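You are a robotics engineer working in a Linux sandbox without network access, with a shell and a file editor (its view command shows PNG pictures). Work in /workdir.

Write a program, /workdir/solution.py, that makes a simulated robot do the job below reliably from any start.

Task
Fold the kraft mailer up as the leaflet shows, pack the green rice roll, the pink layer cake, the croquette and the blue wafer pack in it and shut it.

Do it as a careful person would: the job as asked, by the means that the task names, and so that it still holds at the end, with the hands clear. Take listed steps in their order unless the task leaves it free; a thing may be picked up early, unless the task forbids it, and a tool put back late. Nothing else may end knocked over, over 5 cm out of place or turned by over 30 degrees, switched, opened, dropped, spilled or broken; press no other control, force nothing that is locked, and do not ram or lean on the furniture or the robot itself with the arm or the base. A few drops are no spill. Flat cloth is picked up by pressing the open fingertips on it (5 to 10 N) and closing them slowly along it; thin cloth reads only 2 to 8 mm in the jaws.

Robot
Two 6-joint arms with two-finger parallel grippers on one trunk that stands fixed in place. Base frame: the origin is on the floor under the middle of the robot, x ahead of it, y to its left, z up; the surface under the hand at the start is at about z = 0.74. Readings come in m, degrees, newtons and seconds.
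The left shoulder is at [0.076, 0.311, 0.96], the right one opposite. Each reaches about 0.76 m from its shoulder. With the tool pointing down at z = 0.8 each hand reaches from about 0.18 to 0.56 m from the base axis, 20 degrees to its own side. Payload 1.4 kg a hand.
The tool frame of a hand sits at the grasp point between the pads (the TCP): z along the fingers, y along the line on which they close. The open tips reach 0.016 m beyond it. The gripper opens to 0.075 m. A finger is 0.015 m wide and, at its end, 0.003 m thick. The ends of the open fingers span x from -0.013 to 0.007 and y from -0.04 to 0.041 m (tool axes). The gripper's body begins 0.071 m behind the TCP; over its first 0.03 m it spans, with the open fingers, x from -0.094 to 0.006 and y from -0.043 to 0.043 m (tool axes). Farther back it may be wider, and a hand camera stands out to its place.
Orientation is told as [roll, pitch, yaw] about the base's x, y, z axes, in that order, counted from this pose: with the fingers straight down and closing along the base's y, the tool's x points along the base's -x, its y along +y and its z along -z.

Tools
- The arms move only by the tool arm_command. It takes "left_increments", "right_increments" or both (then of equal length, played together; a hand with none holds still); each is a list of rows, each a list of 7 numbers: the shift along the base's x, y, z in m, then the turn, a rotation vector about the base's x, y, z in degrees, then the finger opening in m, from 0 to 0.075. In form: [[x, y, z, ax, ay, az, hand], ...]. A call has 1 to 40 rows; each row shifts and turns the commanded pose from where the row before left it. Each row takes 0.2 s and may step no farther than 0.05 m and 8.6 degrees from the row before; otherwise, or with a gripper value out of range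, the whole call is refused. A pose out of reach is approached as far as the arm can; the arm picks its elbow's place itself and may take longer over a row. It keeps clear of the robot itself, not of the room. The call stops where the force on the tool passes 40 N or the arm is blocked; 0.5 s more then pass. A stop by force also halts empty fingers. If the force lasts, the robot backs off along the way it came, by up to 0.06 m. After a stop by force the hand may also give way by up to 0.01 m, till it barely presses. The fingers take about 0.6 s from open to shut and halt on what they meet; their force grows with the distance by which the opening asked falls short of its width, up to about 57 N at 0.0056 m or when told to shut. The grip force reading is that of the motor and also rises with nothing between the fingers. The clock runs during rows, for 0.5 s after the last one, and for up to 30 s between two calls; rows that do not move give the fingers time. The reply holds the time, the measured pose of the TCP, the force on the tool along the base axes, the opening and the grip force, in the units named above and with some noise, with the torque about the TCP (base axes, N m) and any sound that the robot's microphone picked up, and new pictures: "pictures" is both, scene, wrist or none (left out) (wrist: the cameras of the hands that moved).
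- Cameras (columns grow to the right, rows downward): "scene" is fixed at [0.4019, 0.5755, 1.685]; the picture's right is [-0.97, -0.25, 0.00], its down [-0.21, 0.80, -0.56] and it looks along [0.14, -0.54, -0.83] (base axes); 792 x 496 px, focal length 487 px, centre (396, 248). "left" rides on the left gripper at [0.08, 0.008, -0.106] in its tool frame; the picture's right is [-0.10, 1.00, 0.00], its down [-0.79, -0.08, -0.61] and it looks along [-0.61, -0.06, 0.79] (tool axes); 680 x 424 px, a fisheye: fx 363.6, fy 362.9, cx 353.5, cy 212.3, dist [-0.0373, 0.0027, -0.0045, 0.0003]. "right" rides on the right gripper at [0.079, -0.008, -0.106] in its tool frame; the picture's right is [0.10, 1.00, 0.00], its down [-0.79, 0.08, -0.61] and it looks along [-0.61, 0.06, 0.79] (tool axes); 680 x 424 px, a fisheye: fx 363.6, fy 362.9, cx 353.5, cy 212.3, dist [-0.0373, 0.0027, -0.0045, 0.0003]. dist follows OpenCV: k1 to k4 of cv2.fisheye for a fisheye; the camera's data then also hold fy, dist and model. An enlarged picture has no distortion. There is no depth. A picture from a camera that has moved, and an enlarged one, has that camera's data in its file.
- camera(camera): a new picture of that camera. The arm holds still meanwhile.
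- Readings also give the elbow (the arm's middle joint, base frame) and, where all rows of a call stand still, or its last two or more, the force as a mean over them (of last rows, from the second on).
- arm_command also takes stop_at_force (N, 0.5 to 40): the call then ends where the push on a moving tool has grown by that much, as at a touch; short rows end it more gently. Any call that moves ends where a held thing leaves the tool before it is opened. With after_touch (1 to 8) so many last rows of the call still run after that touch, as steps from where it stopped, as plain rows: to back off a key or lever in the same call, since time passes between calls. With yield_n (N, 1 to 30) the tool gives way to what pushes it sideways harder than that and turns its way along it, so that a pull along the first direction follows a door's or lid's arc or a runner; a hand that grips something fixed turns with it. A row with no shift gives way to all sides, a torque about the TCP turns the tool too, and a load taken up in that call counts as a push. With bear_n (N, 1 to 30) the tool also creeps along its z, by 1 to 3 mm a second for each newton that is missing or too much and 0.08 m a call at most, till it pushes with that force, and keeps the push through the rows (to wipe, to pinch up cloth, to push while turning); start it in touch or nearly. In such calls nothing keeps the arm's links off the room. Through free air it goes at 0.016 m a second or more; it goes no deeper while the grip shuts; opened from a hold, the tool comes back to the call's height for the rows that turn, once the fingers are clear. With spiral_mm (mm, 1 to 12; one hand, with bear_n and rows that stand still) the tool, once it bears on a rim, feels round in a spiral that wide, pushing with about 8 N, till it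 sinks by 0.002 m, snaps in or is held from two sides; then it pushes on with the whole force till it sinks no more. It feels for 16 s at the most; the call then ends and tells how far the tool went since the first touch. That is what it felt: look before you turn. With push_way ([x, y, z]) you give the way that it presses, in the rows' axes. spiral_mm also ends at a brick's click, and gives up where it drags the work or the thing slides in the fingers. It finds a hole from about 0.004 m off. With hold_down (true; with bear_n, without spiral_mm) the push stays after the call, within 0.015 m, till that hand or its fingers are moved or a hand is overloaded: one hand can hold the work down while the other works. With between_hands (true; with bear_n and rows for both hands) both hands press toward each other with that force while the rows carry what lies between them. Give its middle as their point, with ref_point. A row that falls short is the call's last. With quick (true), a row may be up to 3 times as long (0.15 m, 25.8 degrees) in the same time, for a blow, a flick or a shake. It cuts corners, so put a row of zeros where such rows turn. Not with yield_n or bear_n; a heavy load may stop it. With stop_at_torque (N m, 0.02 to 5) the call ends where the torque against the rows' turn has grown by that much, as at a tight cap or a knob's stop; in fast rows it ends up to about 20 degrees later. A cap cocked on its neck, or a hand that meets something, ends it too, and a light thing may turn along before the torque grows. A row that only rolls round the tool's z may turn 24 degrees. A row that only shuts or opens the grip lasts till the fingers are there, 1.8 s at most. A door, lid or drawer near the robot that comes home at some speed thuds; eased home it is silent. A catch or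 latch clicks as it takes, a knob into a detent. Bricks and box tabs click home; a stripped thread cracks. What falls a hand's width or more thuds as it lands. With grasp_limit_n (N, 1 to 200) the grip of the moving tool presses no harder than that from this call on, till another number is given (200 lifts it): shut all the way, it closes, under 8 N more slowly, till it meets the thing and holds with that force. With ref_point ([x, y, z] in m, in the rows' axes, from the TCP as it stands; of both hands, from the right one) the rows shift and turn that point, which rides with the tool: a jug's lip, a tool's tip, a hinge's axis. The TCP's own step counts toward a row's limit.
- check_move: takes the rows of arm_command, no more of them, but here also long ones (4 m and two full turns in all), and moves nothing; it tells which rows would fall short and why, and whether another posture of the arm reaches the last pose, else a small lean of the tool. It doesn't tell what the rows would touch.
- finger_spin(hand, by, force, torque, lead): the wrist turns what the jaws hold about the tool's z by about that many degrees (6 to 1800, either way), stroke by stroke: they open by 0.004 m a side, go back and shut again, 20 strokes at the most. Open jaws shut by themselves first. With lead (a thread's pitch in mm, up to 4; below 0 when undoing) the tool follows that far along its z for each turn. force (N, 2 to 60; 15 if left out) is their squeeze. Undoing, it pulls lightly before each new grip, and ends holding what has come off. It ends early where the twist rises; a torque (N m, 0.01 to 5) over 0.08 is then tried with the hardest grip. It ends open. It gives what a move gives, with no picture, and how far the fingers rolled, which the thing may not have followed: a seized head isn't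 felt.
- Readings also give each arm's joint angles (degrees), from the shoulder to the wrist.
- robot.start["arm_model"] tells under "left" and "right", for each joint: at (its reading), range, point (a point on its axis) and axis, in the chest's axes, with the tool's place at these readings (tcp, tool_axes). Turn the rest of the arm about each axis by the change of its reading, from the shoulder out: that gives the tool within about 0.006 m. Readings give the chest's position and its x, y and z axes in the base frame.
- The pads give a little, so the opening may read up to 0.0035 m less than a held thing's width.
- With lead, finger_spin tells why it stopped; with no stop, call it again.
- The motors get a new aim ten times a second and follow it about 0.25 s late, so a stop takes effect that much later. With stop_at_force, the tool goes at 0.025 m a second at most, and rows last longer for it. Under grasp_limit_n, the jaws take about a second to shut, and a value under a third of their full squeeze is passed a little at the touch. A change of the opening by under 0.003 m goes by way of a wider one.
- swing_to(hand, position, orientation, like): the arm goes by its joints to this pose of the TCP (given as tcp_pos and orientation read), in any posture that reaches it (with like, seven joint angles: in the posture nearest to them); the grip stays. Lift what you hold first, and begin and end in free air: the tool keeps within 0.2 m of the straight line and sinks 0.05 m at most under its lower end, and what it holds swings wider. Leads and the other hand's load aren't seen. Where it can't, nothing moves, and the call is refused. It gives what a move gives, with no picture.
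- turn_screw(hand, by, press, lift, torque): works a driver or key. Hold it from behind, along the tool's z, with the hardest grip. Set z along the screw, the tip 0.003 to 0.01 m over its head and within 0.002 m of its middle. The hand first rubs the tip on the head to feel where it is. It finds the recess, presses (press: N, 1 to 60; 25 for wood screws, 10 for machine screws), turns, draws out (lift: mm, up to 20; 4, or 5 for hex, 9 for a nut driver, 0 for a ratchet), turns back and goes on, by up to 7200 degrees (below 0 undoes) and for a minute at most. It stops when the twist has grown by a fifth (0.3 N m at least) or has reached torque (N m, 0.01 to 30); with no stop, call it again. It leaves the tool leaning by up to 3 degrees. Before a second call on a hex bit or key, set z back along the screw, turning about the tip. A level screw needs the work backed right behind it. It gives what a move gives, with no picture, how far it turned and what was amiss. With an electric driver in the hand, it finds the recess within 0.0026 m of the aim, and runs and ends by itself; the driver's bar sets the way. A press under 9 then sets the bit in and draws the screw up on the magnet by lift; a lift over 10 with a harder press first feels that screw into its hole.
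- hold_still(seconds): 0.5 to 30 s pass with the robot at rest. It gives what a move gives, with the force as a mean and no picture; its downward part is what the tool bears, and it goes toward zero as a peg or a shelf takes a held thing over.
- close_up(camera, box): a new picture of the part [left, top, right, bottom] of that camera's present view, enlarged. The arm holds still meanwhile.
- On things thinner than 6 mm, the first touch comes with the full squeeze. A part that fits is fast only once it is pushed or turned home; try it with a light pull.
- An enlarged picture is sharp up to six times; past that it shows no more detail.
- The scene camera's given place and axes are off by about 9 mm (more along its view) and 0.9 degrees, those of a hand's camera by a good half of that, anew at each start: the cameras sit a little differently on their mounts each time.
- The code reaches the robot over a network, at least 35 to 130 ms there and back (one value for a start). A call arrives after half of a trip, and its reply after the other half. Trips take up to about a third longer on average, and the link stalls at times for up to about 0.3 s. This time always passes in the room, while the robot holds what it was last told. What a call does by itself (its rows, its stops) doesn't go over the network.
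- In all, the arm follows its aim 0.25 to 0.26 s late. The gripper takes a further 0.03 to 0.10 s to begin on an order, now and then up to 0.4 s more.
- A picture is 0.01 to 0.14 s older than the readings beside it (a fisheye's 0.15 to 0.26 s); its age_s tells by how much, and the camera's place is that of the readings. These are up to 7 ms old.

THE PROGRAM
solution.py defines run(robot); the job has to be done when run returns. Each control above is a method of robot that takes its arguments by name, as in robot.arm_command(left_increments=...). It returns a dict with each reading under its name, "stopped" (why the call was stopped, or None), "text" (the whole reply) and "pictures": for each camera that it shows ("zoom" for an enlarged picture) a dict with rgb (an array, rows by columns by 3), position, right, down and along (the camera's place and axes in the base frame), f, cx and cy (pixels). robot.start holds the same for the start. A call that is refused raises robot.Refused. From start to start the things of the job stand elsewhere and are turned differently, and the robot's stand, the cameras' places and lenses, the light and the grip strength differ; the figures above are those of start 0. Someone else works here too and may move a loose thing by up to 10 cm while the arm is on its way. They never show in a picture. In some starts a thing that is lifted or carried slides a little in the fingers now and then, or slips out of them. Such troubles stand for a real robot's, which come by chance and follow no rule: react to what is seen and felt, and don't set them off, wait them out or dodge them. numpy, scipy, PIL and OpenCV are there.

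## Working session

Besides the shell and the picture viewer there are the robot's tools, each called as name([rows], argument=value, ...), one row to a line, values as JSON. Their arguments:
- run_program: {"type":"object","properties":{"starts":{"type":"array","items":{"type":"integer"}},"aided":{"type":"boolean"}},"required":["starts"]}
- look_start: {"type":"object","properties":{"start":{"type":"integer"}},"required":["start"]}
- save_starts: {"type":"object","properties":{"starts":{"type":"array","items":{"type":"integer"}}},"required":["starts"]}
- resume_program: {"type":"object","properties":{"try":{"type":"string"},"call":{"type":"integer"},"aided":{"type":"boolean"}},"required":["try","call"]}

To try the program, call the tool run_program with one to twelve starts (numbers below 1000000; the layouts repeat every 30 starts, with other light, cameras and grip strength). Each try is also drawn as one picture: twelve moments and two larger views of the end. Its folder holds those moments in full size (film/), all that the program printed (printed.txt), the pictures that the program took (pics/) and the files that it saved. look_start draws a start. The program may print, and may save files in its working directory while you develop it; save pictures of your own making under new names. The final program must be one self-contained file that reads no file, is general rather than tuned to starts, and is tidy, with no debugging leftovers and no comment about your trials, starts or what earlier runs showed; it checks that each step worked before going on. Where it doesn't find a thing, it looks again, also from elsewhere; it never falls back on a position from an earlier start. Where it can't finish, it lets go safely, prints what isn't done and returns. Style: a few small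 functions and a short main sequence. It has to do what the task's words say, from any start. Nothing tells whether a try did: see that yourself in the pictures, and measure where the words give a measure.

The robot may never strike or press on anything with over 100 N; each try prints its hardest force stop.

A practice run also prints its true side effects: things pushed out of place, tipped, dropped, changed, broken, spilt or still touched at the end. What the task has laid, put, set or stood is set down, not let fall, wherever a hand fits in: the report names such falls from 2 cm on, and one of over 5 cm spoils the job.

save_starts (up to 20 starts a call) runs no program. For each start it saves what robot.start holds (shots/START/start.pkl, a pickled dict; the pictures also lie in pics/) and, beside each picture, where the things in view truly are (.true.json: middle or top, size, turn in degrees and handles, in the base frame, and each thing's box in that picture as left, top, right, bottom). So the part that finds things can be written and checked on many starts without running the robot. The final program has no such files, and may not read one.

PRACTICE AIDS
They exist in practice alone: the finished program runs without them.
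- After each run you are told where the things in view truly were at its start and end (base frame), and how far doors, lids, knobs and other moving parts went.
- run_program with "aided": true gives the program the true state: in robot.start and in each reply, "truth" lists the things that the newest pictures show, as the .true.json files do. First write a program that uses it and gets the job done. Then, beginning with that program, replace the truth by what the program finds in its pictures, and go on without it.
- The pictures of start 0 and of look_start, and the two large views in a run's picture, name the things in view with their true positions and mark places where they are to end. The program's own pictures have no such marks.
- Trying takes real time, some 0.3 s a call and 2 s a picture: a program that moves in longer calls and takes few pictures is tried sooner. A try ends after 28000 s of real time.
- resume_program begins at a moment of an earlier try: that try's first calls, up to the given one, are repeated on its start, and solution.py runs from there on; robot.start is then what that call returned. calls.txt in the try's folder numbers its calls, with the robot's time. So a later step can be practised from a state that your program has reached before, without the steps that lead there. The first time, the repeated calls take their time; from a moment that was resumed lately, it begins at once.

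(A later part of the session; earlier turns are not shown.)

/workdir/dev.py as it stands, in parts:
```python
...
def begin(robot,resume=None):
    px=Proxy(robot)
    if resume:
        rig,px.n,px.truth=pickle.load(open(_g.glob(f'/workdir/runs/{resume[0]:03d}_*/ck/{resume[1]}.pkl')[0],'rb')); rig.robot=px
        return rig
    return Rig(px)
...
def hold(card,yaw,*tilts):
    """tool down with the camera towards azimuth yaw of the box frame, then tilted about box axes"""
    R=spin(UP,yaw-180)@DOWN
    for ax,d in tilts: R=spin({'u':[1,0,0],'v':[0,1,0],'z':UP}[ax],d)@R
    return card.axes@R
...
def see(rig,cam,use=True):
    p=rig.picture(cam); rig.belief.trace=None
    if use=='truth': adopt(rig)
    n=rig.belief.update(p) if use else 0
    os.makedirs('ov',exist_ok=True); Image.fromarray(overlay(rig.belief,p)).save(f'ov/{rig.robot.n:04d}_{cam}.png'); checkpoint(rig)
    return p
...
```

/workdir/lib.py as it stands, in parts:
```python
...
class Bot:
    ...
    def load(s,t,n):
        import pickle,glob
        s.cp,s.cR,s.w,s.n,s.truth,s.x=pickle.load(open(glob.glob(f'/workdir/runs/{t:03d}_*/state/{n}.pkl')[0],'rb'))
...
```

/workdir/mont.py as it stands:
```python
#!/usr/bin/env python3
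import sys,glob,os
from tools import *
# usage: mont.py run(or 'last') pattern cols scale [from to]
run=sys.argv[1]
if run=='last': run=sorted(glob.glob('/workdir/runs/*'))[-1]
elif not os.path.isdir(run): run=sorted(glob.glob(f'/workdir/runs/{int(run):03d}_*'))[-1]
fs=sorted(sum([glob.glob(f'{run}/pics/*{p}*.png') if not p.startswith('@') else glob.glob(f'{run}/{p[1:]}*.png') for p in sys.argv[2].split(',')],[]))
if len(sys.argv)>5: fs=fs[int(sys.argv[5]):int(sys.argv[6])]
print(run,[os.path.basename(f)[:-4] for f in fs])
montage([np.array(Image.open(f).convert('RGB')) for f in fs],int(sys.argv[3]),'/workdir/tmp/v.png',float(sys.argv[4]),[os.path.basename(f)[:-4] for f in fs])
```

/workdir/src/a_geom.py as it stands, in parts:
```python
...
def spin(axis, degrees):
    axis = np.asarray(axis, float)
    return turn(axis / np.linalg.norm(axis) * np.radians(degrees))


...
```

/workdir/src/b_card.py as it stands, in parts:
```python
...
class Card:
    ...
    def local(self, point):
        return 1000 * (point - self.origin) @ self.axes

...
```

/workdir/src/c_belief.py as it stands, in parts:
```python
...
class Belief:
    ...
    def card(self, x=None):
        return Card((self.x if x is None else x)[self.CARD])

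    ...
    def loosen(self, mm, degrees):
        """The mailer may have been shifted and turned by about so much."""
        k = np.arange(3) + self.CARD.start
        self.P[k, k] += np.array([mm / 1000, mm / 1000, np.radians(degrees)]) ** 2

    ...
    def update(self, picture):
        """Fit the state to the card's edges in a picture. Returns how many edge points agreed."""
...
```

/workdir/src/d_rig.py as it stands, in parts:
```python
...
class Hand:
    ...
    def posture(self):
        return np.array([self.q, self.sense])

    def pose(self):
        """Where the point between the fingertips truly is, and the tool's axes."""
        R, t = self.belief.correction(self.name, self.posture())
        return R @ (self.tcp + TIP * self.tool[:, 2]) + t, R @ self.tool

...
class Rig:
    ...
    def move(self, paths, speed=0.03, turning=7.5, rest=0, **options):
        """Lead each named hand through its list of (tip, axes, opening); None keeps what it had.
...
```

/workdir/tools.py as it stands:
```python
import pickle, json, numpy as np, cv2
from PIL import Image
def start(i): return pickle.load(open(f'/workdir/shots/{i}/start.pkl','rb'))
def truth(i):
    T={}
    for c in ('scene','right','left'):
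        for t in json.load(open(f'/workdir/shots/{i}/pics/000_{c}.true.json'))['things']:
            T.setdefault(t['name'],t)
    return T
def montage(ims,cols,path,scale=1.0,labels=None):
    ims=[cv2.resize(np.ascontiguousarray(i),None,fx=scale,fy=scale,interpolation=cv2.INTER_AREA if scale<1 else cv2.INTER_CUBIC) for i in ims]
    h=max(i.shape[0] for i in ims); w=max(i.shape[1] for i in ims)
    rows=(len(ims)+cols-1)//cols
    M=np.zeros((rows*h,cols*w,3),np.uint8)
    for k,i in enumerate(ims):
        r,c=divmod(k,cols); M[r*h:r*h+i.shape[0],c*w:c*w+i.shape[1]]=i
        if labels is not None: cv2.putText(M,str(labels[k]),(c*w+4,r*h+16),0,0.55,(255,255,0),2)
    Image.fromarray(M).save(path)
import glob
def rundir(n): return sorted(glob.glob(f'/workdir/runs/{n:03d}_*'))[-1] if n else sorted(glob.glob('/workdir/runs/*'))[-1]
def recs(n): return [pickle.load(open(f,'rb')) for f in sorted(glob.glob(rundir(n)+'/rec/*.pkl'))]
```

resume_program(try="015_start15", call=9, aided=true)

```text
start 15: the program ran to its end; ended at 23 s after 11 calls; force stops 0; side effects: order box is still touched; picture: runs/024_start15/film.png
truly, at the start (base frame, m): kraft mailer middle [0.432, 0.083, 0.741], turned -72.0 degrees; green rice roll middle [0.443, 0.393, 0.754], turned -84.0 degrees; kraft mailer inside top [0.436, 0.085, 0.742], turned -72.0 degrees; pink layer cake middle [0.523, 0.396, 0.754], turned -93.0 degrees; croquette middle [0.41, -0.343, 0.754], turned 159.0 degrees; blue wafer pack middle [0.385, -0.419, 0.753], turned 168.0 degrees; kraft mailer left outer wall middle [0.394, 0.2, 0.741], turned to -0.0 degrees (shut 90.0, open 0.0); kraft mailer left front ear middle [0.313, 0.166, 0.741], turned to -0.0 degrees (shut 90.0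, open 0.0); kraft mailer left wall top middle [0.384, 0.232, 0.741], turned to 0.0 degrees (shut 90.0, open 0.0); kraft mailer left inner wall middle [0.374, 0.263, 0.741], turned to 0.0 degrees (shut 90.0, open 0.0); kraft mailer right front ear middle [0.384, -0.053, 0.741], turned to -0.0 degrees (shut 90.0, open 0.0); kraft mailer front wall middle [0.348, 0.056, 0.741], turned to 0.0 degrees (shut 90.0, open 0.0); kraft mailer left back ear middle [0.48, 0.22, 0.741], turned to 0.0 degrees (shut 90.0, open 0.0); kraft mailer back wall middle [0.517, 0.111, 0.741], turned to -0.0 degrees (shut 90.0, open 0.0); kraft mailer right wall top middle [0.48, -0.065, 0.741], turned to 0.0 degrees (shut 90.0, open 0.0); kraft mailer right inner wall middle [0.49, -0.096, 0.741], turned to 0.0 degrees (shut 90.0, open 0.0)
truly, at the end (base frame, m): kraft mailer middle [0.386, 0.064, 0.741], turned -69.0 degrees; green rice roll middle [0.443, 0.393, 0.754], turned -84.0 degrees; kraft mailer inside top [0.389, 0.065, 0.742], turned -69.0 degrees; pink layer cake middle [0.523, 0.396, 0.754], turned -93.0 degrees; croquette middle [0.41, -0.343, 0.754], turned 159.0 degrees; blue wafer pack middle [0.385, -0.419, 0.753], turned 168.0 degrees; kraft mailer front wall middle [0.303, 0.032, 0.741], turned to 0.2 degrees (shut 90.0, open 0.0); kraft mailer left outer wall middle [0.342, 0.179, 0.741], turned to 0.0 degrees (shut 90.0, open 0.0); kraft mailer back wall middle [0.469, 0.095, 0.741], turned to 0.0 degrees (shut 90.0, open 0.0); kraft mailer left front ear middle [0.263, 0.14, 0.741], turned to 0.0 degrees (shut 90.0, open 0.0); kraft mailer right outer wall middle [0.429, -0.051, 0.741], turned to 0.0 degrees (shut 90.0, open 0.0); kraft mailer right front ear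 middle [0.345, -0.075, 0.741], turned to 0.0 degrees (shut 90.0, open 0.0); kraft mailer left wall top middle [0.33, 0.21, 0.741], turned to 0.0 degrees (shut 90.0, open 0.0); kraft mailer left back ear middle [0.426, 0.202, 0.741], turned to 0.0 degrees (shut 90.0, open 0.0); kraft mailer right back ear middle [0.508, -0.013, 0.741], turned to 0.0 degrees (shut 90.0, open 0.0); kraft mailer right wall top middle [0.441, -0.083, 0.741], turned to -0.0 degrees (shut 90.0, open 0.0)
truly, parts that move: kraft mailer left outer wall turns from 90 (shut) to 0 (open) degrees: -0 at the start, -0 to -0 on the way, 0 at the end; kraft mailer left front ear turns from 90 (shut) to 0 (open) degrees: -0 at the start, -0 to -0 on the way, 0 at the end; kraft mailer left wall top turns from 90 (shut) to 0 (open) degrees: 0 at the start, 0 to 0 on the way, 0 at the end; kraft mailer left inner wall turns from 90 (shut) to 0 (open) degrees: 0 at the start, 0 to 0 on the way, -0 at the end; kraft mailer right front ear turns from 90 (shut) to 0 (open) degrees: -0 at the start, -0 to -0 on the way, 0 at the end; kraft mailer front wall turns from 90 (shut) to 0 (open) degrees: 0 at the start, 0 to 0.2 on the way, 0.2 at the end; kraft mailer left back ear turns from 90 (shut) to 0 (open) degrees: 0 at the start, 0 to 0 on the way, 0 at the end; kraft mailer back wall turns from 90 (shut) to 0 (open) degrees: -0 at the start, -0 to -0 on the way, 0 at the end
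12  l tip [-19.4  -1.5   0.2] aim [-20.  -0. -12.] rot [ 0.2 -0.1 -0.1] F [-4.2 -4.   7.8] w 74.8 
13  l tip [ -5.5 -59.9  -0.4] aim [-12.9 -75.8 -12. ] rot [ 3.4 -1.4 -0. ] F [3.  6.9 3.4] w 75.0 
    T [0.401, 0.068, 0.741] -70.0 0 {}
15  l tip [ -1.7 -59.5   0. ] aim [-12.9 -75.8 -12. ] rot [ 2.7 -2.2  1. ] F [2.1 2.7 5.1] w 74.9 
    T [0.399, 0.066, 0.741] -70.0 0 {}
17  l tip [ -6.1 -58.8   0.3] aim [-12.9 -75.8 -12. ] rot [ 3.4 -1.4 -0.1] F [2.1 3.9 4.9] w 75.0 
    T [0.385, 0.063, 0.741] -68.0 0 {}
19  l tip [ -7.4 -78.2  -0.9] aim [-12.9 -75.8 -12. ] rot [-0.7 -0.9  0.8] F [-5.7 -4.   7.7] w 75.0 
    T [0.386, 0.064, 0.741] -69.0 0 {}
```

```bash
cd /workdir; cat > solution.py <<'E'
import sys
sys.path.insert(0,'/workdir')
from dev import *
def run(robot):
    rig=begin(robot,(15,9)); B=rig.belief.card(); h='left'; H=rig.hands[h]
    rig.move({'right':[(np.array([0.3,-0.35,0.9]),DOWN,0.075)],h:[(B.at(-20,15,20),None,None)]})
    def C(): see(rig,h,False); m=rig.robot.seen['kraft mailer']; return np.r_[np.array(m['centre'][:2])*1000,m['yaw']]
    c=C(); sgn=1
    for w,tilt,z in ((0.075,0,-22),(0,0,-22),(0,0,-12),(0,25,-22),(0.03,25,-22),(0.01,25,-12)):
        R=spin([0,1,0],-tilt)@spin(UP,-30)@DOWN; p=np.r_[c[:2]/1000,TABLE]
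        rig.move({h:[(p+UP*0.02,R,w),(p+UP*0.004,R,w)]}); rig.move({h:[(p+UP*z/1000,R,w)]},speed=0.01); p0=H.pose()[0]
        d=sgn*np.array([-0.04,-0.07,0]); sgn=-sgn
        rig.move({h:[(p+UP*z/1000+d,R,w)]},speed=0.012); p1=H.pose()[0]; F=H.force
        c1=C(); print(w,tilt,z,'finger',(p1-p0)*1000,'card',c1-c,'F',F); c=c1
        rig.move({h:[(p1+UP*0.0,R,w),(p1+UP*0.025,R,w)]}); c=C()
E
```

```text
(no output)
```

resume_program(try="015_start15", call=9, aided=true)

```text
start 15: the program ran to its end; ended at 50 s after 38 calls; force stops 0; side effects: none; picture: runs/025_start15/film.png
truly, at the start (base frame, m): kraft mailer middle [0.432, 0.083, 0.741], turned -72.0 degrees; green rice roll middle [0.443, 0.393, 0.754], turned -84.0 degrees; kraft mailer inside top [0.436, 0.085, 0.742], turned -72.0 degrees; pink layer cake middle [0.523, 0.396, 0.754], turned -93.0 degrees; croquette middle [0.41, -0.343, 0.754], turned 159.0 degrees; blue wafer pack middle [0.385, -0.419, 0.753], turned 168.0 degrees; kraft mailer left outer wall middle [0.394, 0.2, 0.741], turned to -0.0 degrees (shut 90.0, open 0.0); kraft mailer left front ear middle [0.313, 0.166, 0.741], turned to -0.0 degrees (shut 90.0, open 0.0); kraft mailer left wall top middle [0.384, 0.232, 0.741], turned to 0.0 degrees (shut 90.0, open 0.0); kraft mailer left inner wall middle [0.374, 0.263, 0.741], turned to 0.0 degrees (shut 90.0, open 0.0); kraft mailer right front ear middle [0.384, -0.053, 0.741], turned to -0.0 degrees (shut 90.0, open 0.0); kraft mailer front wall middle [0.348, 0.056, 0.741], turned to 0.0 degrees (shut 90.0, open 0.0); kraft mailer left back ear middle [0.48, 0.22, 0.741], turned to 0.0 degrees (shut 90.0, open 0.0); kraft mailer back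 wall middle [0.517, 0.111, 0.741], turned to -0.0 degrees (shut 90.0, open 0.0); kraft mailer right wall top middle [0.48, -0.065, 0.741], turned to 0.0 degrees (shut 90.0, open 0.0); kraft mailer right inner wall middle [0.49, -0.096, 0.741], turned to 0.0 degrees (shut 90.0, open 0.0)
truly, at the end (base frame, m): kraft mailer middle [0.47, 0.045, 0.741], turned -74.0 degrees; green rice roll middle [0.443, 0.393, 0.754], turned -84.0 degrees; kraft mailer inside top [0.474, 0.046, 0.742], turned -74.0 degrees; pink layer cake middle [0.523, 0.396, 0.754], turned -93.0 degrees; croquette middle [0.41, -0.343, 0.754], turned 159.0 degrees; blue wafer pack middle [0.385, -0.419, 0.753], turned 168.0 degrees; kraft mailer back wall middle [0.556, 0.07, 0.741], turned to -0.0 degrees (shut 90.0, open 0.0); kraft mailer left back ear middle [0.522, 0.18, 0.741], turned to 0.3 degrees (shut 90.0, open 0.0); kraft mailer left outer wall middle [0.436, 0.163, 0.741], turned to 0.0 degrees (shut 90.0, open 0.0); kraft mailer front wall middle [0.385, 0.02, 0.741], turned to 0.2 degrees (shut 90.0, open 0.0); kraft mailer left wall top middle [0.426, 0.195, 0.741], turned to -0.0 degrees (shut 90.0, open 0.0); kraft mailer lid middle [0.64, 0.095, 0.741], turned to 0.0 degrees (shut 90.0, open 0.0); kraft mailer left front ear middle [0.354, 0.131, 0.741], turned to 0.0 degrees (shut 90.0, open 0.0); kraft mailer right back ear middle [0.587, -0.04, 0.741], turned to 0.0 degrees (shut 90.0, open 0.0); kraft mailer right outer wall middle [0.505, -0.073, 0.741], turned to 0.0 degrees (shut 90.0, open 0.0); kraft mailer left lid wing middle [0.611, 0.198, 0.741], turned to 0.2 degrees (shut 90.0, open 0.0)
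truly, parts that move: kraft mailer left outer wall turns from 90 (shut) to 0 (open) degrees: -0 at the start, -0 to 0.1 on the way, 0 at the end; kraft mailer left front ear turns from 90 (shut) to 0 (open) degrees: -0 at the start, -0 to -0 on the way, 0 at the end; kraft mailer left wall top turns from 90 (shut) to 0 (open) degrees: 0 at the start, -0.1 to 0 on the way, -0 at the end; kraft mailer left inner wall turns from 90 (shut) to 0 (open) degrees: 0 at the start, 0 to 0 on the way, 0 at the end; kraft mailer right front ear turns from 90 (shut) to 0 (open) degrees: -0 at the start, -0 to -0 on the way, 0 at the end; kraft mailer front wall turns from 90 (shut) to 0 (open) degrees: 0 at the start, 0 to 0.2 on the way, 0.2 at the end; kraft mailer left back ear turns from 90 (shut) to 0 (open) degrees: 0 at the start, 0 to 0.3 on the way, 0.3 at the end; kraft mailer back wall turns from 90 (shut) to 0 (open) degrees: -0 at the start, -0 to -0 on the way, -0 at the end
0.075 0 -22 finger [-26.1 -60.    1.4] card [-21. -43.   1.] F [0.8 3.8 7.5]
0 0 -22 finger [37.  53.5 -2.9] card [26. 38. -1.] F [ 0.7 -3.2  5.1]
0 0 -12 finger [-31.3 -63.2  -0.4] card [-17. -32.   1.] F [-1.4  2.7  5.9]
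0 25 -22 finger [50.4 40.6 -1.5] card [39. 27. -2.] F [-1.1 -3.5  6.6]
0.03 25 -22 finger [-13.8 -57.7   1.8] card [ -6. -40.   2.] F [-2.4  4.3 11.4]
0.01 25 -12 finger [46.7 53.8 -2.2] card [16. 16. -3.] F [ 5.2 -5.6  3.1]
```

```bash
cd /workdir; cat > tmp/slip.py <<'E'
import sys; sys.path.insert(0,'/workdir')
from dev import *
import glob
for f in sorted(glob.glob('runs/025_start15/ck/*.pkl'),key=lambda s:int(s.split('/')[-1][:-4])):
    rig,n,truth=pickle.load(open(f,'rb')); r=pickle.load(open(f'runs/025_start15/rec/{n:04d}.pkl','rb'))
    H=rig.hands['left']; b=rig.belief; m=truth['kraft mailer']
    b.x[54:57]=[*m['centre'][:2],np.radians(m['yaw'])]; b.P[54:57]=0;b.P[:,54:57]=0; b.loosen(0.4,0.3)
    c=b.card(); p0=c.local(H.pose()[0])
    b.P[b.DRIFT['left'],b.DRIFT['left']]+=np.eye(6)*np.radians(1)**2
    pic=dict(r['pictures']['left'],camera='left',posture=H.posture()); k=b.update(pic)
    print(n,'read',p0,'seen',b.card().local(H.pose()[0]),k,'F',H.force@c.axes)
E
python3 tmp/slip.py
```

```text
11 read [-19.1  12.3  19.6] seen [-17.3  17.5  23.8] 86 F [-1.7 -2.3 -1.8]
15 read [ 14.8 -12.    1. ] seen [11.9 -4.1  3.3] 77 F [-3.3  2.   7.5]
17 read [ 12.4 -13.4  23.8] seen [11.3 -7.4 23.2] 104 F [ 0.2 -1.  -2.4]
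21 read [-12.4  15.7  -3.3] seen [-11.4  20.    1.4] 121 F [ 3.3 -0.3  5.1]
23 read [-14.5  13.5  20.9] seen [-13.6  18.5  23.5] 155 F [-1.5 -0.4 -2.7]
27 read [ 24.3 -23.6  -0.4] seen [ 21.3 -15.4   0.9] 93 F [-3.  -0.4  5.9]
29 read [ 22.9 -22.6  23.2] seen [ 21.6 -14.4  25.2] 111 F [-0.7 -0.9 -2.6]
33 read [-9.1 16.2  0.8] seen [-8.2 18.7  4.6] 151 F [ 3.  -2.1  6.6]
35 read [-10.   15.9  25.7] seen [-11.2  19.1  24.9] 165 F [ 5.9  5.4 -2.7]
39 read [ 15.6 -13.    7.4] seen [11.1 -4.  10.4] 153 F [-4.8 -0.9 11.4]
41 read [ 13.  -12.6  30.8] seen [12.1 -7.2 32.4] 166 F [-0.7 -0.3 -2.9]
45 read [-27.7  39.1   2.4] seen [-27.4  41.9   5.9] 131 F [6.8 3.5 3.1]
47 read [-28.3  38.7  25.2] seen [-27.8  42.3  28.7] 134 F [-3.2 -0.7 -2.7]
```

```bash
cd /workdir; cat > solution.py <<'E'
import sys
sys.path.insert(0,'/workdir')
from dev import *
def run(robot):
    rig=begin(robot,(15,9)); B=rig.belief.card(); h='right'; H=rig.hands[h]
    rig.move({'left':[(B.at(-20,15,-36),None,None)]},speed=0.005)
    u=55
    def pose(v,z,tilt,w):
        R=hold(B,0,('u',tilt),('v',10)); y=R[:,1]*np.sign(R[:,1]@B.axes[:,1])
        return B.at(u,v,z)+y*w/2-0.0055*R[:,0],R,w
    def attempt(tilt,w,over,top,pre=-6):
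        P=lambda v,z:pose(v,z,tilt,w)
        off=B.local(P(0,0)[0])-[u,0,0]
        rig.move({h:[P(-132,12),P(-129,3),P(-127,pre),P(-119,pre),P(-119+over/2,pre*0.7),P(-119+over,pre*0.4)]}); p0=B.local(H.pose()[0])-off
        rig.move({h:[P(-119+over,top*(k+1)/6) for k in range(6)]}); p1=B.local(H.pose()[0])-off
        see(rig,h,False); s=rig.robot.seen; a=s['front wall']['now']
        print((tilt,w,over),p0,p1,a,s['kraft mailer']['centre'][:2],s['kraft mailer']['yaw'])
        return a>3
    rig.move({h:[pose(-132,35,20,0.03)]}); see(rig,h)
    for seq in ([(18,0,28,24),(20,0.03,20,24),(20,0.03,20,24),(30,0.03,20,24)],[(20,0.03,28,24)]*3,[(15,0,25,24)]*3):
        for a in seq:
            if attempt(*a): break
        rig.move({h:[pose(-140,20,18,0),pose(-110,20,18,0),pose(-110,-8,18,0),pose(-110,15,18,0)]}); print()
E
```

```text
(no output)
```

resume_program(try="015_start15", call=9, aided=true)

```text
start 15: the program ran to its end; ended at 56 s after 36 calls; force stops 3, the hardest at 40 N; side effects: none; picture: runs/026_start15/film.png
truly, at the start (base frame, m): kraft mailer middle [0.432, 0.083, 0.741], turned -72.0 degrees; green rice roll middle [0.443, 0.393, 0.754], turned -84.0 degrees; kraft mailer inside top [0.436, 0.085, 0.742], turned -72.0 degrees; pink layer cake middle [0.523, 0.396, 0.754], turned -93.0 degrees; croquette middle [0.41, -0.343, 0.754], turned 159.0 degrees; blue wafer pack middle [0.385, -0.419, 0.753], turned 168.0 degrees; kraft mailer left outer wall middle [0.394, 0.2, 0.741], turned to -0.0 degrees (shut 90.0, open 0.0); kraft mailer left front ear middle [0.313, 0.166, 0.741], turned to -0.0 degrees (shut 90.0, open 0.0); kraft mailer left wall top middle [0.384, 0.232, 0.741], turned to 0.0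 degrees (shut 90.0, open 0.0); kraft mailer left inner wall middle [0.374, 0.263, 0.741], turned to 0.0 degrees (shut 90.0, open 0.0); kraft mailer right front ear middle [0.384, -0.053, 0.741], turned to -0.0 degrees (shut 90.0, open 0.0); kraft mailer front wall middle [0.348, 0.056, 0.741], turned to 0.0 degrees (shut 90.0, open 0.0); kraft mailer left back ear middle [0.48, 0.22, 0.741], turned to 0.0 degrees (shut 90.0, open 0.0); kraft mailer back wall middle [0.517, 0.111, 0.741], turned to -0.0 degrees (shut 90.0, open 0.0); kraft mailer right wall top middle [0.48, -0.065, 0.741], turned to 0.0 degrees (shut 90.0, open 0.0); kraft mailer right inner wall middle [0.49, -0.096, 0.741], turned to 0.0 degrees (shut 90.0, open 0.0)
truly, at the end (base frame, m): kraft mailer middle [0.442, 0.084, 0.741], turned -66.0 degrees; green rice roll middle [0.443, 0.393, 0.754], turned -84.0 degrees; kraft mailer inside top [0.446, 0.086, 0.742], turned -66.0 degrees; pink layer cake middle [0.523, 0.396, 0.754], turned -93.0 degrees; kraft mailer front wall middle [0.361, 0.049, 0.741], turned to 0.0 degrees (shut 90.0, open 0.0); kraft mailer back wall middle [0.524, 0.12, 0.741], turned to -0.0 degrees (shut 90.0, open 0.0); kraft mailer right front ear middle [0.408, -0.056, 0.741], turned to 0.1 degrees (shut 90.0, open 0.0); kraft mailer left outer wall middle [0.393, 0.197, 0.741], turned to 0.0 degrees (shut 90.0, open 0.0); kraft mailer left back ear middle [0.477, 0.225, 0.741], turned to 0.1 degrees (shut 90.0, open 0.0); kraft mailer left wall top middle [0.38, 0.228, 0.741], turned to 0.0 degrees (shut 90.0, open 0.0); kraft mailer left front ear middle [0.316, 0.155, 0.741], turned to 0.0 degrees (shut 90.0, open 0.0); kraft mailer right outer wall middle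 [0.491, -0.029, 0.741], turned to 0.0 degrees (shut 90.0, open 0.0); kraft mailer right back ear middle [0.568, 0.014, 0.741], turned to 0.0 degrees (shut 90.0, open 0.0); kraft mailer lid middle [0.605, 0.155, 0.741], turned to 0.0 degrees (shut 90.0, open 0.0); kraft mailer left inner wall middle [0.367, 0.258, 0.741], turned to -0.0 degrees (shut 90.0, open 0.0); kraft mailer right wall top middle [0.505, -0.059, 0.741], turned to 0.0 degrees (shut 90.0, open 0.0)
truly, parts that move: kraft mailer left outer wall turns from 90 (shut) to 0 (open) degrees: -0 at the start, -0 to -0 on the way, 0 at the end; kraft mailer left front ear turns from 90 (shut) to 0 (open) degrees: -0 at the start, -0 to -0 on the way, 0 at the end; kraft mailer left wall top turns from 90 (shut) to 0 (open) degrees: 0 at the start, 0 to 0 on the way, 0 at the end; kraft mailer left inner wall turns from 90 (shut) to 0 (open) degrees: 0 at the start, 0 to 0 on the way, -0 at the end; kraft mailer right front ear turns from 90 (shut) to 0 (open) degrees: -0 at the start, -0 to 0.1 on the way, 0.1 at the end; kraft mailer front wall turns from 90 (shut) to 0 (open) degrees: 0 at the start, 0 to 0.4 on the way, 0 at the end; kraft mailer left back ear turns from 90 (shut) to 0 (open) degrees: 0 at the start, 0 to 0.1 on the way, 0.1 at the end; kraft mailer back wall turns from 90 (shut) to 0 (open) degrees: -0 at the start, -0 to -0 on the way, -0 at the end
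(18, 0, 28) [  54.2 -123.6   -1.3] [ 53.1 -91.3  24.1] -0.0 [0.432, 0.083] -72.0
(20, 0.03, 20) [  53.2 -122.9   -1.4] [ 54.2 -99.4  24.2] 0.0 [0.432, 0.083] -72.0
(20, 0.03, 20) [  53.6 -120.2   -1.3] [  52.9 -100.3   24. ] -0.0 [0.432, 0.083] -72.0
(30, 0.03, 20) [  55.1 -114.2    0.5] [ 53.1 -99.8  24.6] -0.0 [0.434, 0.083] -71.0

(20, 0.03, 28) [  55.  -112.9   -1.4] [ 53.  -92.4  25.4] -0.0 [0.434, 0.083] -71.0
(20, 0.03, 28) [  54.7 -112.7   -1.6] [ 53.5 -93.7  24.1] 0.0 [0.434, 0.083] -71.0
  ! 32 stopped in row 6 (right hand): the force on the tool passed its limit at 40 N (the readings are from after the stop); the commanded pose is now the measured one stopped in row 6 (right hand): the force on the tool passed its limit at 40 N (the readings are from after the stop); the commanded pose is now the measured one
(20, 0.03, 28) [  52.  -126.7    1.5] [ 54.2 -90.1  24.2] 0.4 [0.442, 0.084] -67.0

(15, 0, 25) [  55.5 -123.1   -1.2] [ 54.4 -94.2  23.5] 0.4 [0.442, 0.084] -67.0
  ! 39 stopped in row 6 (right hand): the force on the tool passed its limit at 40 N (the readings are from after the stop); the commanded pose is now the measured one stopped in row 6 (right hand): the force on the tool passed its limit at 40 N (the readings are from after the stop); the commanded pose is now the measured one
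(15, 0, 25) [  51.  -119.9    2.9] [ 55.3 -97.4  22.2] 0.0 [0.442, 0.084] -66.0
(15, 0, 25) [  54.9 -126.3   -1.4] [ 53.  -98.6  22.5] 0.0 [0.442, 0.084] -66.0
  ! 45 stopped in row 5 (right hand): the force on the tool passed its limit at 40 N (the readings are from after the stop); the commanded pose is now the measured one stopped in row 5 (right hand): the force on the tool passed its limit at 40 N (the readings are from after the stop); the commanded pose is now the measured one
```

```bash
cd /workdir; ls; ls runs | tail -5; wc -l src/*.py dev.py tools.py mont.py solution.py
```

```text
__pycache__
dev.py
kin.py
lib.py
mont.py
pics
runs
shots
solution.py
src
start0
t1.py
t2.py
t3.py
t4.py
t5.py
t6.py
t7.py
tmp
tools.py
vis0.py
022_start15
023_start15
024_start15
025_start15
026_start15
  121 src/a_geom.py
  131 src/b_card.py
  200 src/c_belief.py
  107 src/d_rig.py
   92 dev.py
   21 tools.py
   11 mont.py
   23 solution.py
  706 total
```

```bash
cd /workdir; cat src/a_geom.py src/b_card.py
```

```text
"""Fold the kraft mailer, pack the four snacks in it and shut it.

Lengths on the mailer are in millimetres in its own frame: u along the front wall, v from the
front wall towards the lid, z up from the table. All else is in metres in the robot's base frame.
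"""
import cv2
import numpy as np
from scipy.spatial.transform import Rotation

TABLE = 0.74
HANDS = ('left', 'right')
UP = np.array([0.0, 0.0, 1.0])
DOWN = np.diag([-1.0, 1.0, -1.0])
TIP = 0.016


class Failed(Exception):
    """A step could not be brought off."""


# ---------------------------------------------------------------- geometry

def turn(vector):
    return Rotation.from_rotvec(np.asarray(vector, float)).as_matrix()


def spin(axis, degrees):
    axis = np.asarray(axis, float)
    return turn(axis / np.linalg.norm(axis) * np.radians(degrees))


def rotvec(matrix):
    return Rotation.from_matrix(matrix).as_rotvec()


def unit(v):
    v = np.asarray(v, float)
    return v / (np.linalg.norm(v, axis=-1, keepdims=True) + 1e-12)


def wrap(degrees):
    return (degrees + 180.0) % 360.0 - 180.0


def project(cam, points):
    d = np.asarray(points) - cam['position']
    x, y, z = d @ cam['right'], d @ cam['down'], d @ cam['along']
    if cam.get('model') == 'fisheye':
        r = np.hypot(x, y) + 1e-12
        t = np.arctan2(r, z)
        scale = t * np.polyval([*cam['dist'][::-1], 1.0], np.minimum(t * t, 2.0)) / r
    else:
        scale = 1.0 / np.maximum(z, 1e-3)
    return np.stack([cam['cx'] + cam['f'] * x * scale, cam['cy'] + cam.get('fy', cam['f']) * y * scale], -1)


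def rays(cam, pixels):
    pixels = np.asarray(pixels, float)
    x = (pixels[..., 0] - cam['cx']) / cam['f']
    y = (pixels[..., 1] - cam['cy']) / cam.get('fy', cam['f'])
    z = np.ones_like(x)
    if cam.get('model') == 'fisheye':
        t = d = np.hypot(x, y) + 1e-12
        for _ in range(8):
            t = d / np.polyval([*cam['dist'][::-1], 1.0], t * t)
        x, y, z = x / d * np.sin(t), y / d * np.sin(t), np.cos(t)
    return unit(np.stack([x, y, z], -1) @ np.array([cam['right'], cam['down'], cam['along']]))


def on_plane(cam, pixels, z):
    d = rays(cam, pixels)
    return cam['position'] + d * ((z - cam['position'][2]) / np.minimum(d[..., 2:], -1e-3))


def sample(image, pixels):
    """Bilinear values of a picture at pixel places of any shape; zero outside it."""
    xy = np.asarray(pixels, np.float32)
    flat = xy.reshape(-1, 2) - 0.5
    flat = np.concatenate([flat, np.zeros((-len(flat) % 512 or 512, 2), np.float32)]).reshape(-1, 512, 2)
    values = cv2.remap(image, flat, None, cv2.INTER_LINEAR, borderMode=cv2.BORDER_CONSTANT)
    return values.reshape((-1,) + image.shape[2:])[:xy.size // 2].reshape(xy.shape[:-1] + image.shape[2:])


class Chain:
    """The kinematics of one arm."""
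    JOINTS = [0, 1, 3, 4, 5, 6]

    def __init__(self, model, chest):
        self.zero = np.radians(model['at'])[self.JOINTS]
        self.limits = np.radians(model['range'])[self.JOINTS]
        self.points = np.array(model['point'])[self.JOINTS] + chest
        self.axes = unit(np.array(model['axis'])[self.JOINTS])
        self.tcp = np.array(model['tcp']) + chest
        self.tool = Rotation.from_matrix(np.array(model['tool_axes']).T).as_matrix()

    def forward(self, q):
        """TCP, tool axes, and a point on and the direction of each joint's axis."""
        R, t, points, axes = np.eye(3), np.zeros(3), [], []
        for point, axis, r in zip(self.points, self.axes, turn(self.axes * (q - self.zero)[:, None])):
            points.append(R @ point + t)
            axes.append(R @ axis)
            t, R = R @ (point - r @ point) + t, R @ r
        return R @ self.tcp + t, R @ self.tool, np.array(points), np.array(axes)

    def jacobian(self, q, point):
        _, _, points, axes = self.forward(q)
        return np.vstack([np.cross(axes, point - points).T, axes.T])

    def inverse(self, p, R, q):
        """Joint angles for a pose, searched from q, and by how far they miss it."""
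        for _ in range(50):
            p0, R0, points, axes = self.forward(q)
            error = np.r_[p - p0, 0.2 * rotvec(R @ R0.T)]
            if np.linalg.norm(error) < 2e-5:
                break
            J = np.vstack([np.cross(axes, p0 - points).T, 0.2 * axes.T])
            step = np.linalg.solve(J.T @ J + 1e-4 * np.eye(6), J.T @ error)
            q = np.clip(q + step * min(1.0, 0.4 / (np.abs(step).max() + 1e-12)), *self.limits.T)
        return q, np.linalg.norm(error)


# ---------------------------------------------------------------- the mailer

def mirrored(half):
    return half + [(-u, v) for u, v in half[::-1] if u]


def die_cut():
    """Each panel's parent, a point on its crease, the way it points from there, and its outline."""
    panels = {
        'base': (None, (0, 0), (0, 1), mirrored([(91.7, -58), (91.7, 58)])),
        'front': ('base', (0, -58), (0, -1),
                  mirrored([(0, -108.5), (5, -109.5), (9.2, -113.6), (11, -118.9), (89.4, -118.9), (89.4, -58)])),
        'back': ('base', (0, 58), (0, 1), mirrored([(89.4, 58), (89.4, 120)])),
        'lid': ('back', (0, 120), (0, 1), mirrored([(83.3, 120), (83.3, 233.8)])),
        'tuck': ('lid', (0, 233.8), (0, 1),
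                 mirrored([(79.5, 233.8), (79.5, 267), (78, 276.5), (72.6, 284.6), (65.9, 289.1), (58.2, 290.7)])),
    }
    ear = [(89.4, 59.7), (139, 59.7), (142.8, 64), (142.8, 101.7), (118, 115.8), (89.4, 117.8)]
    for s, side in ((-1, 'L'), (1, 'R')):
        for name, parent, outline in (
                ('front ear', 'front', [(u, -v) for u, v in ear]),
                ('back ear', 'back', ear),
                ('outer', 'base', [(91.7, -58), (153.7, -58), (153.7, 58), (91.7, 58)]),
                ('top', 'outer ' + side, [(153.7, -55.5), (158.6, -55.3), (158.6, 55.3), (153.7, 55.5)]),
                ('inner', 'top ' + side, [(158.6, -55.3), (218.2, -52.3), (218.2, -41), (220.2, -40), (220.2, -21),
                                          (218.2, -20), (218.2, 20), (220.2, 21), (220.2, 40), (218.2, 41),
                                          (218.2, 52.3), (158.6, 55.3)]),
                ('wing', 'lid', [(83.3, 122.2), (92, 123.3), (100.4, 127), (110.2, 134), (121, 145.4),
                                 (129.2, 156.4), (137.3, 169.5), (137.3, 209.5), (83.3, 229.5)])):
            panels[f'{name} {side}'] = (parent, (s * outline[0][0], 0), (s, 0), [(s * u, v) for u, v in outline])
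    return panels


PANELS = die_cut()
NAMES = list(PANELS)
CREASES = NAMES[1:]
HALF_CARD = 0.0008


def rim_samples(step=6.0):
    """Points along every panel's rim in the flat blank, their outward directions, and their panels."""
    points, normals, owners = [], [], []
    for k, (_, _, _, outline) in enumerate(PANELS.values()):
        corners = np.array(outline, float)
        sense = np.sign(cv2.contourArea(corners.astype(np.float32), True))
        for a, b in zip(corners, np.roll(corners, -1, 0)):
            n = int(np.linalg.norm(b - a) / step + 0.4)
            for i in range(n):
                points.append([*(a + (b - a) * (i + 0.5) / n), 0.0])
                normals.append(sense * unit([b[1] - a[1], a[0] - b[0], 0.0]))
                owners.append(k)
    return np.array(points) / 1000, np.array(normals), np.array(owners)


def panel_map():
    """The number of the panel at each half millimetre of the flat blank, or -1."""
    image = np.full((1200, 1200), -1, np.int16)
    for k, (_, _, _, outline) in enumerate(PANELS.values()):
        cv2.fillPoly(image, [np.round((np.array(outline) + 300) * 2).astype(np.int32)], k)
    return image


def lineage():
    """Which creases carry which panels."""
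    table = np.zeros((len(NAMES), len(CREASES)), bool)
    for k, name in enumerate(NAMES):
        while name != 'base':
            table[k, CREASES.index(name)] = True
            name = PANELS[name][0]
    return table


RIM, RIM_OUT, RIM_PANEL = rim_samples()
PANEL_MAP = panel_map()
CARRIES = lineage()


class Card:
    """The mailer at a given place (x, y, yaw) with given crease angles, in radians."""

    def __init__(self, state):
        self.origin = np.array([state[0], state[1], TABLE])
        self.yaw = np.degrees(state[2])
        self.axes = turn(UP * state[2])
        self.angle = dict(zip(CREASES, np.degrees(state[3:])))
        R, t, self.pivots, self.hinges = [self.axes], [self.origin + UP * HALF_CARD], [], []
        for name, angle in zip(CREASES, state[3:]):
            parent, point, way, _ = PANELS[name]
            k = NAMES.index(parent)
            point, axis = np.array([*point, 0.0]) / 1000, np.array([way[1], -way[0], 0.0])
            r = turn(axis * angle)
            self.pivots.append(R[k] @ point + t[k])
            self.hinges.append(R[k] @ axis)
            R.append(R[k] @ r)
            t.append(self.pivots[-1] - R[-1] @ point)
        self.R, self.t = np.array(R), np.array(t)

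    def at(self, u, v, z):
        return self.origin + self.axes @ np.array([u, v, z]) / 1000

    def local(self, point):
        return 1000 * (point - self.origin) @ self.axes

    def on(self, panel, u, v, lift=0.0):
        """Where a point of the flat blank now is; lift is towards the panel's inner face."""
        k = NAMES.index(panel)
        return self.R[k] @ np.array([u, v, lift]) / 1000 + self.t[k]

    def rim(self):
        R = self.R[RIM_PANEL]
        return (np.einsum('nij,nj->ni', R, RIM) + self.t[RIM_PANEL], np.einsum('nij,nj->ni', R, RIM_OUT), R[:, :, 2])

    def hit(self, eye, directions):
        """The first panel that each ray meets (-1 for none), and how far off."""
        eyes = np.einsum('kji,kj->ki', self.R, eye - self.t)
        d = np.einsum('kji,nj->kni', self.R, directions)
        reach = -eyes[:, None, 2] / np.where(np.abs(d[..., 2]) < 1e-9, 1e-9, d[..., 2])
        cell = np.clip((eyes[:, None, :2] + reach[..., None] * d[..., :2]) * 2000 + 600.5, 0, 1199).astype(int)
        inside = (PANEL_MAP[cell[..., 1], cell[..., 0]] == np.arange(len(NAMES))[:, None]) & (reach > 0)
        reach = np.where(inside, reach, np.inf)
        return np.where(inside.any(0), reach.argmin(0), -1), reach.min(0)

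    def motion(self, points, panels):
        """How points of the given panels move with the place and with each crease."""
        J = np.zeros((len(points), 3 + len(CREASES), 3))
        J[:, 0, 0] = J[:, 1, 1] = 1.0
        J[:, 2] = np.cross(UP, points - self.origin)
        J[:, 3:] = np.cross(self.hinges, points[:, None] - np.array(self.pivots)) * CARRIES[panels][..., None]
        return J
```

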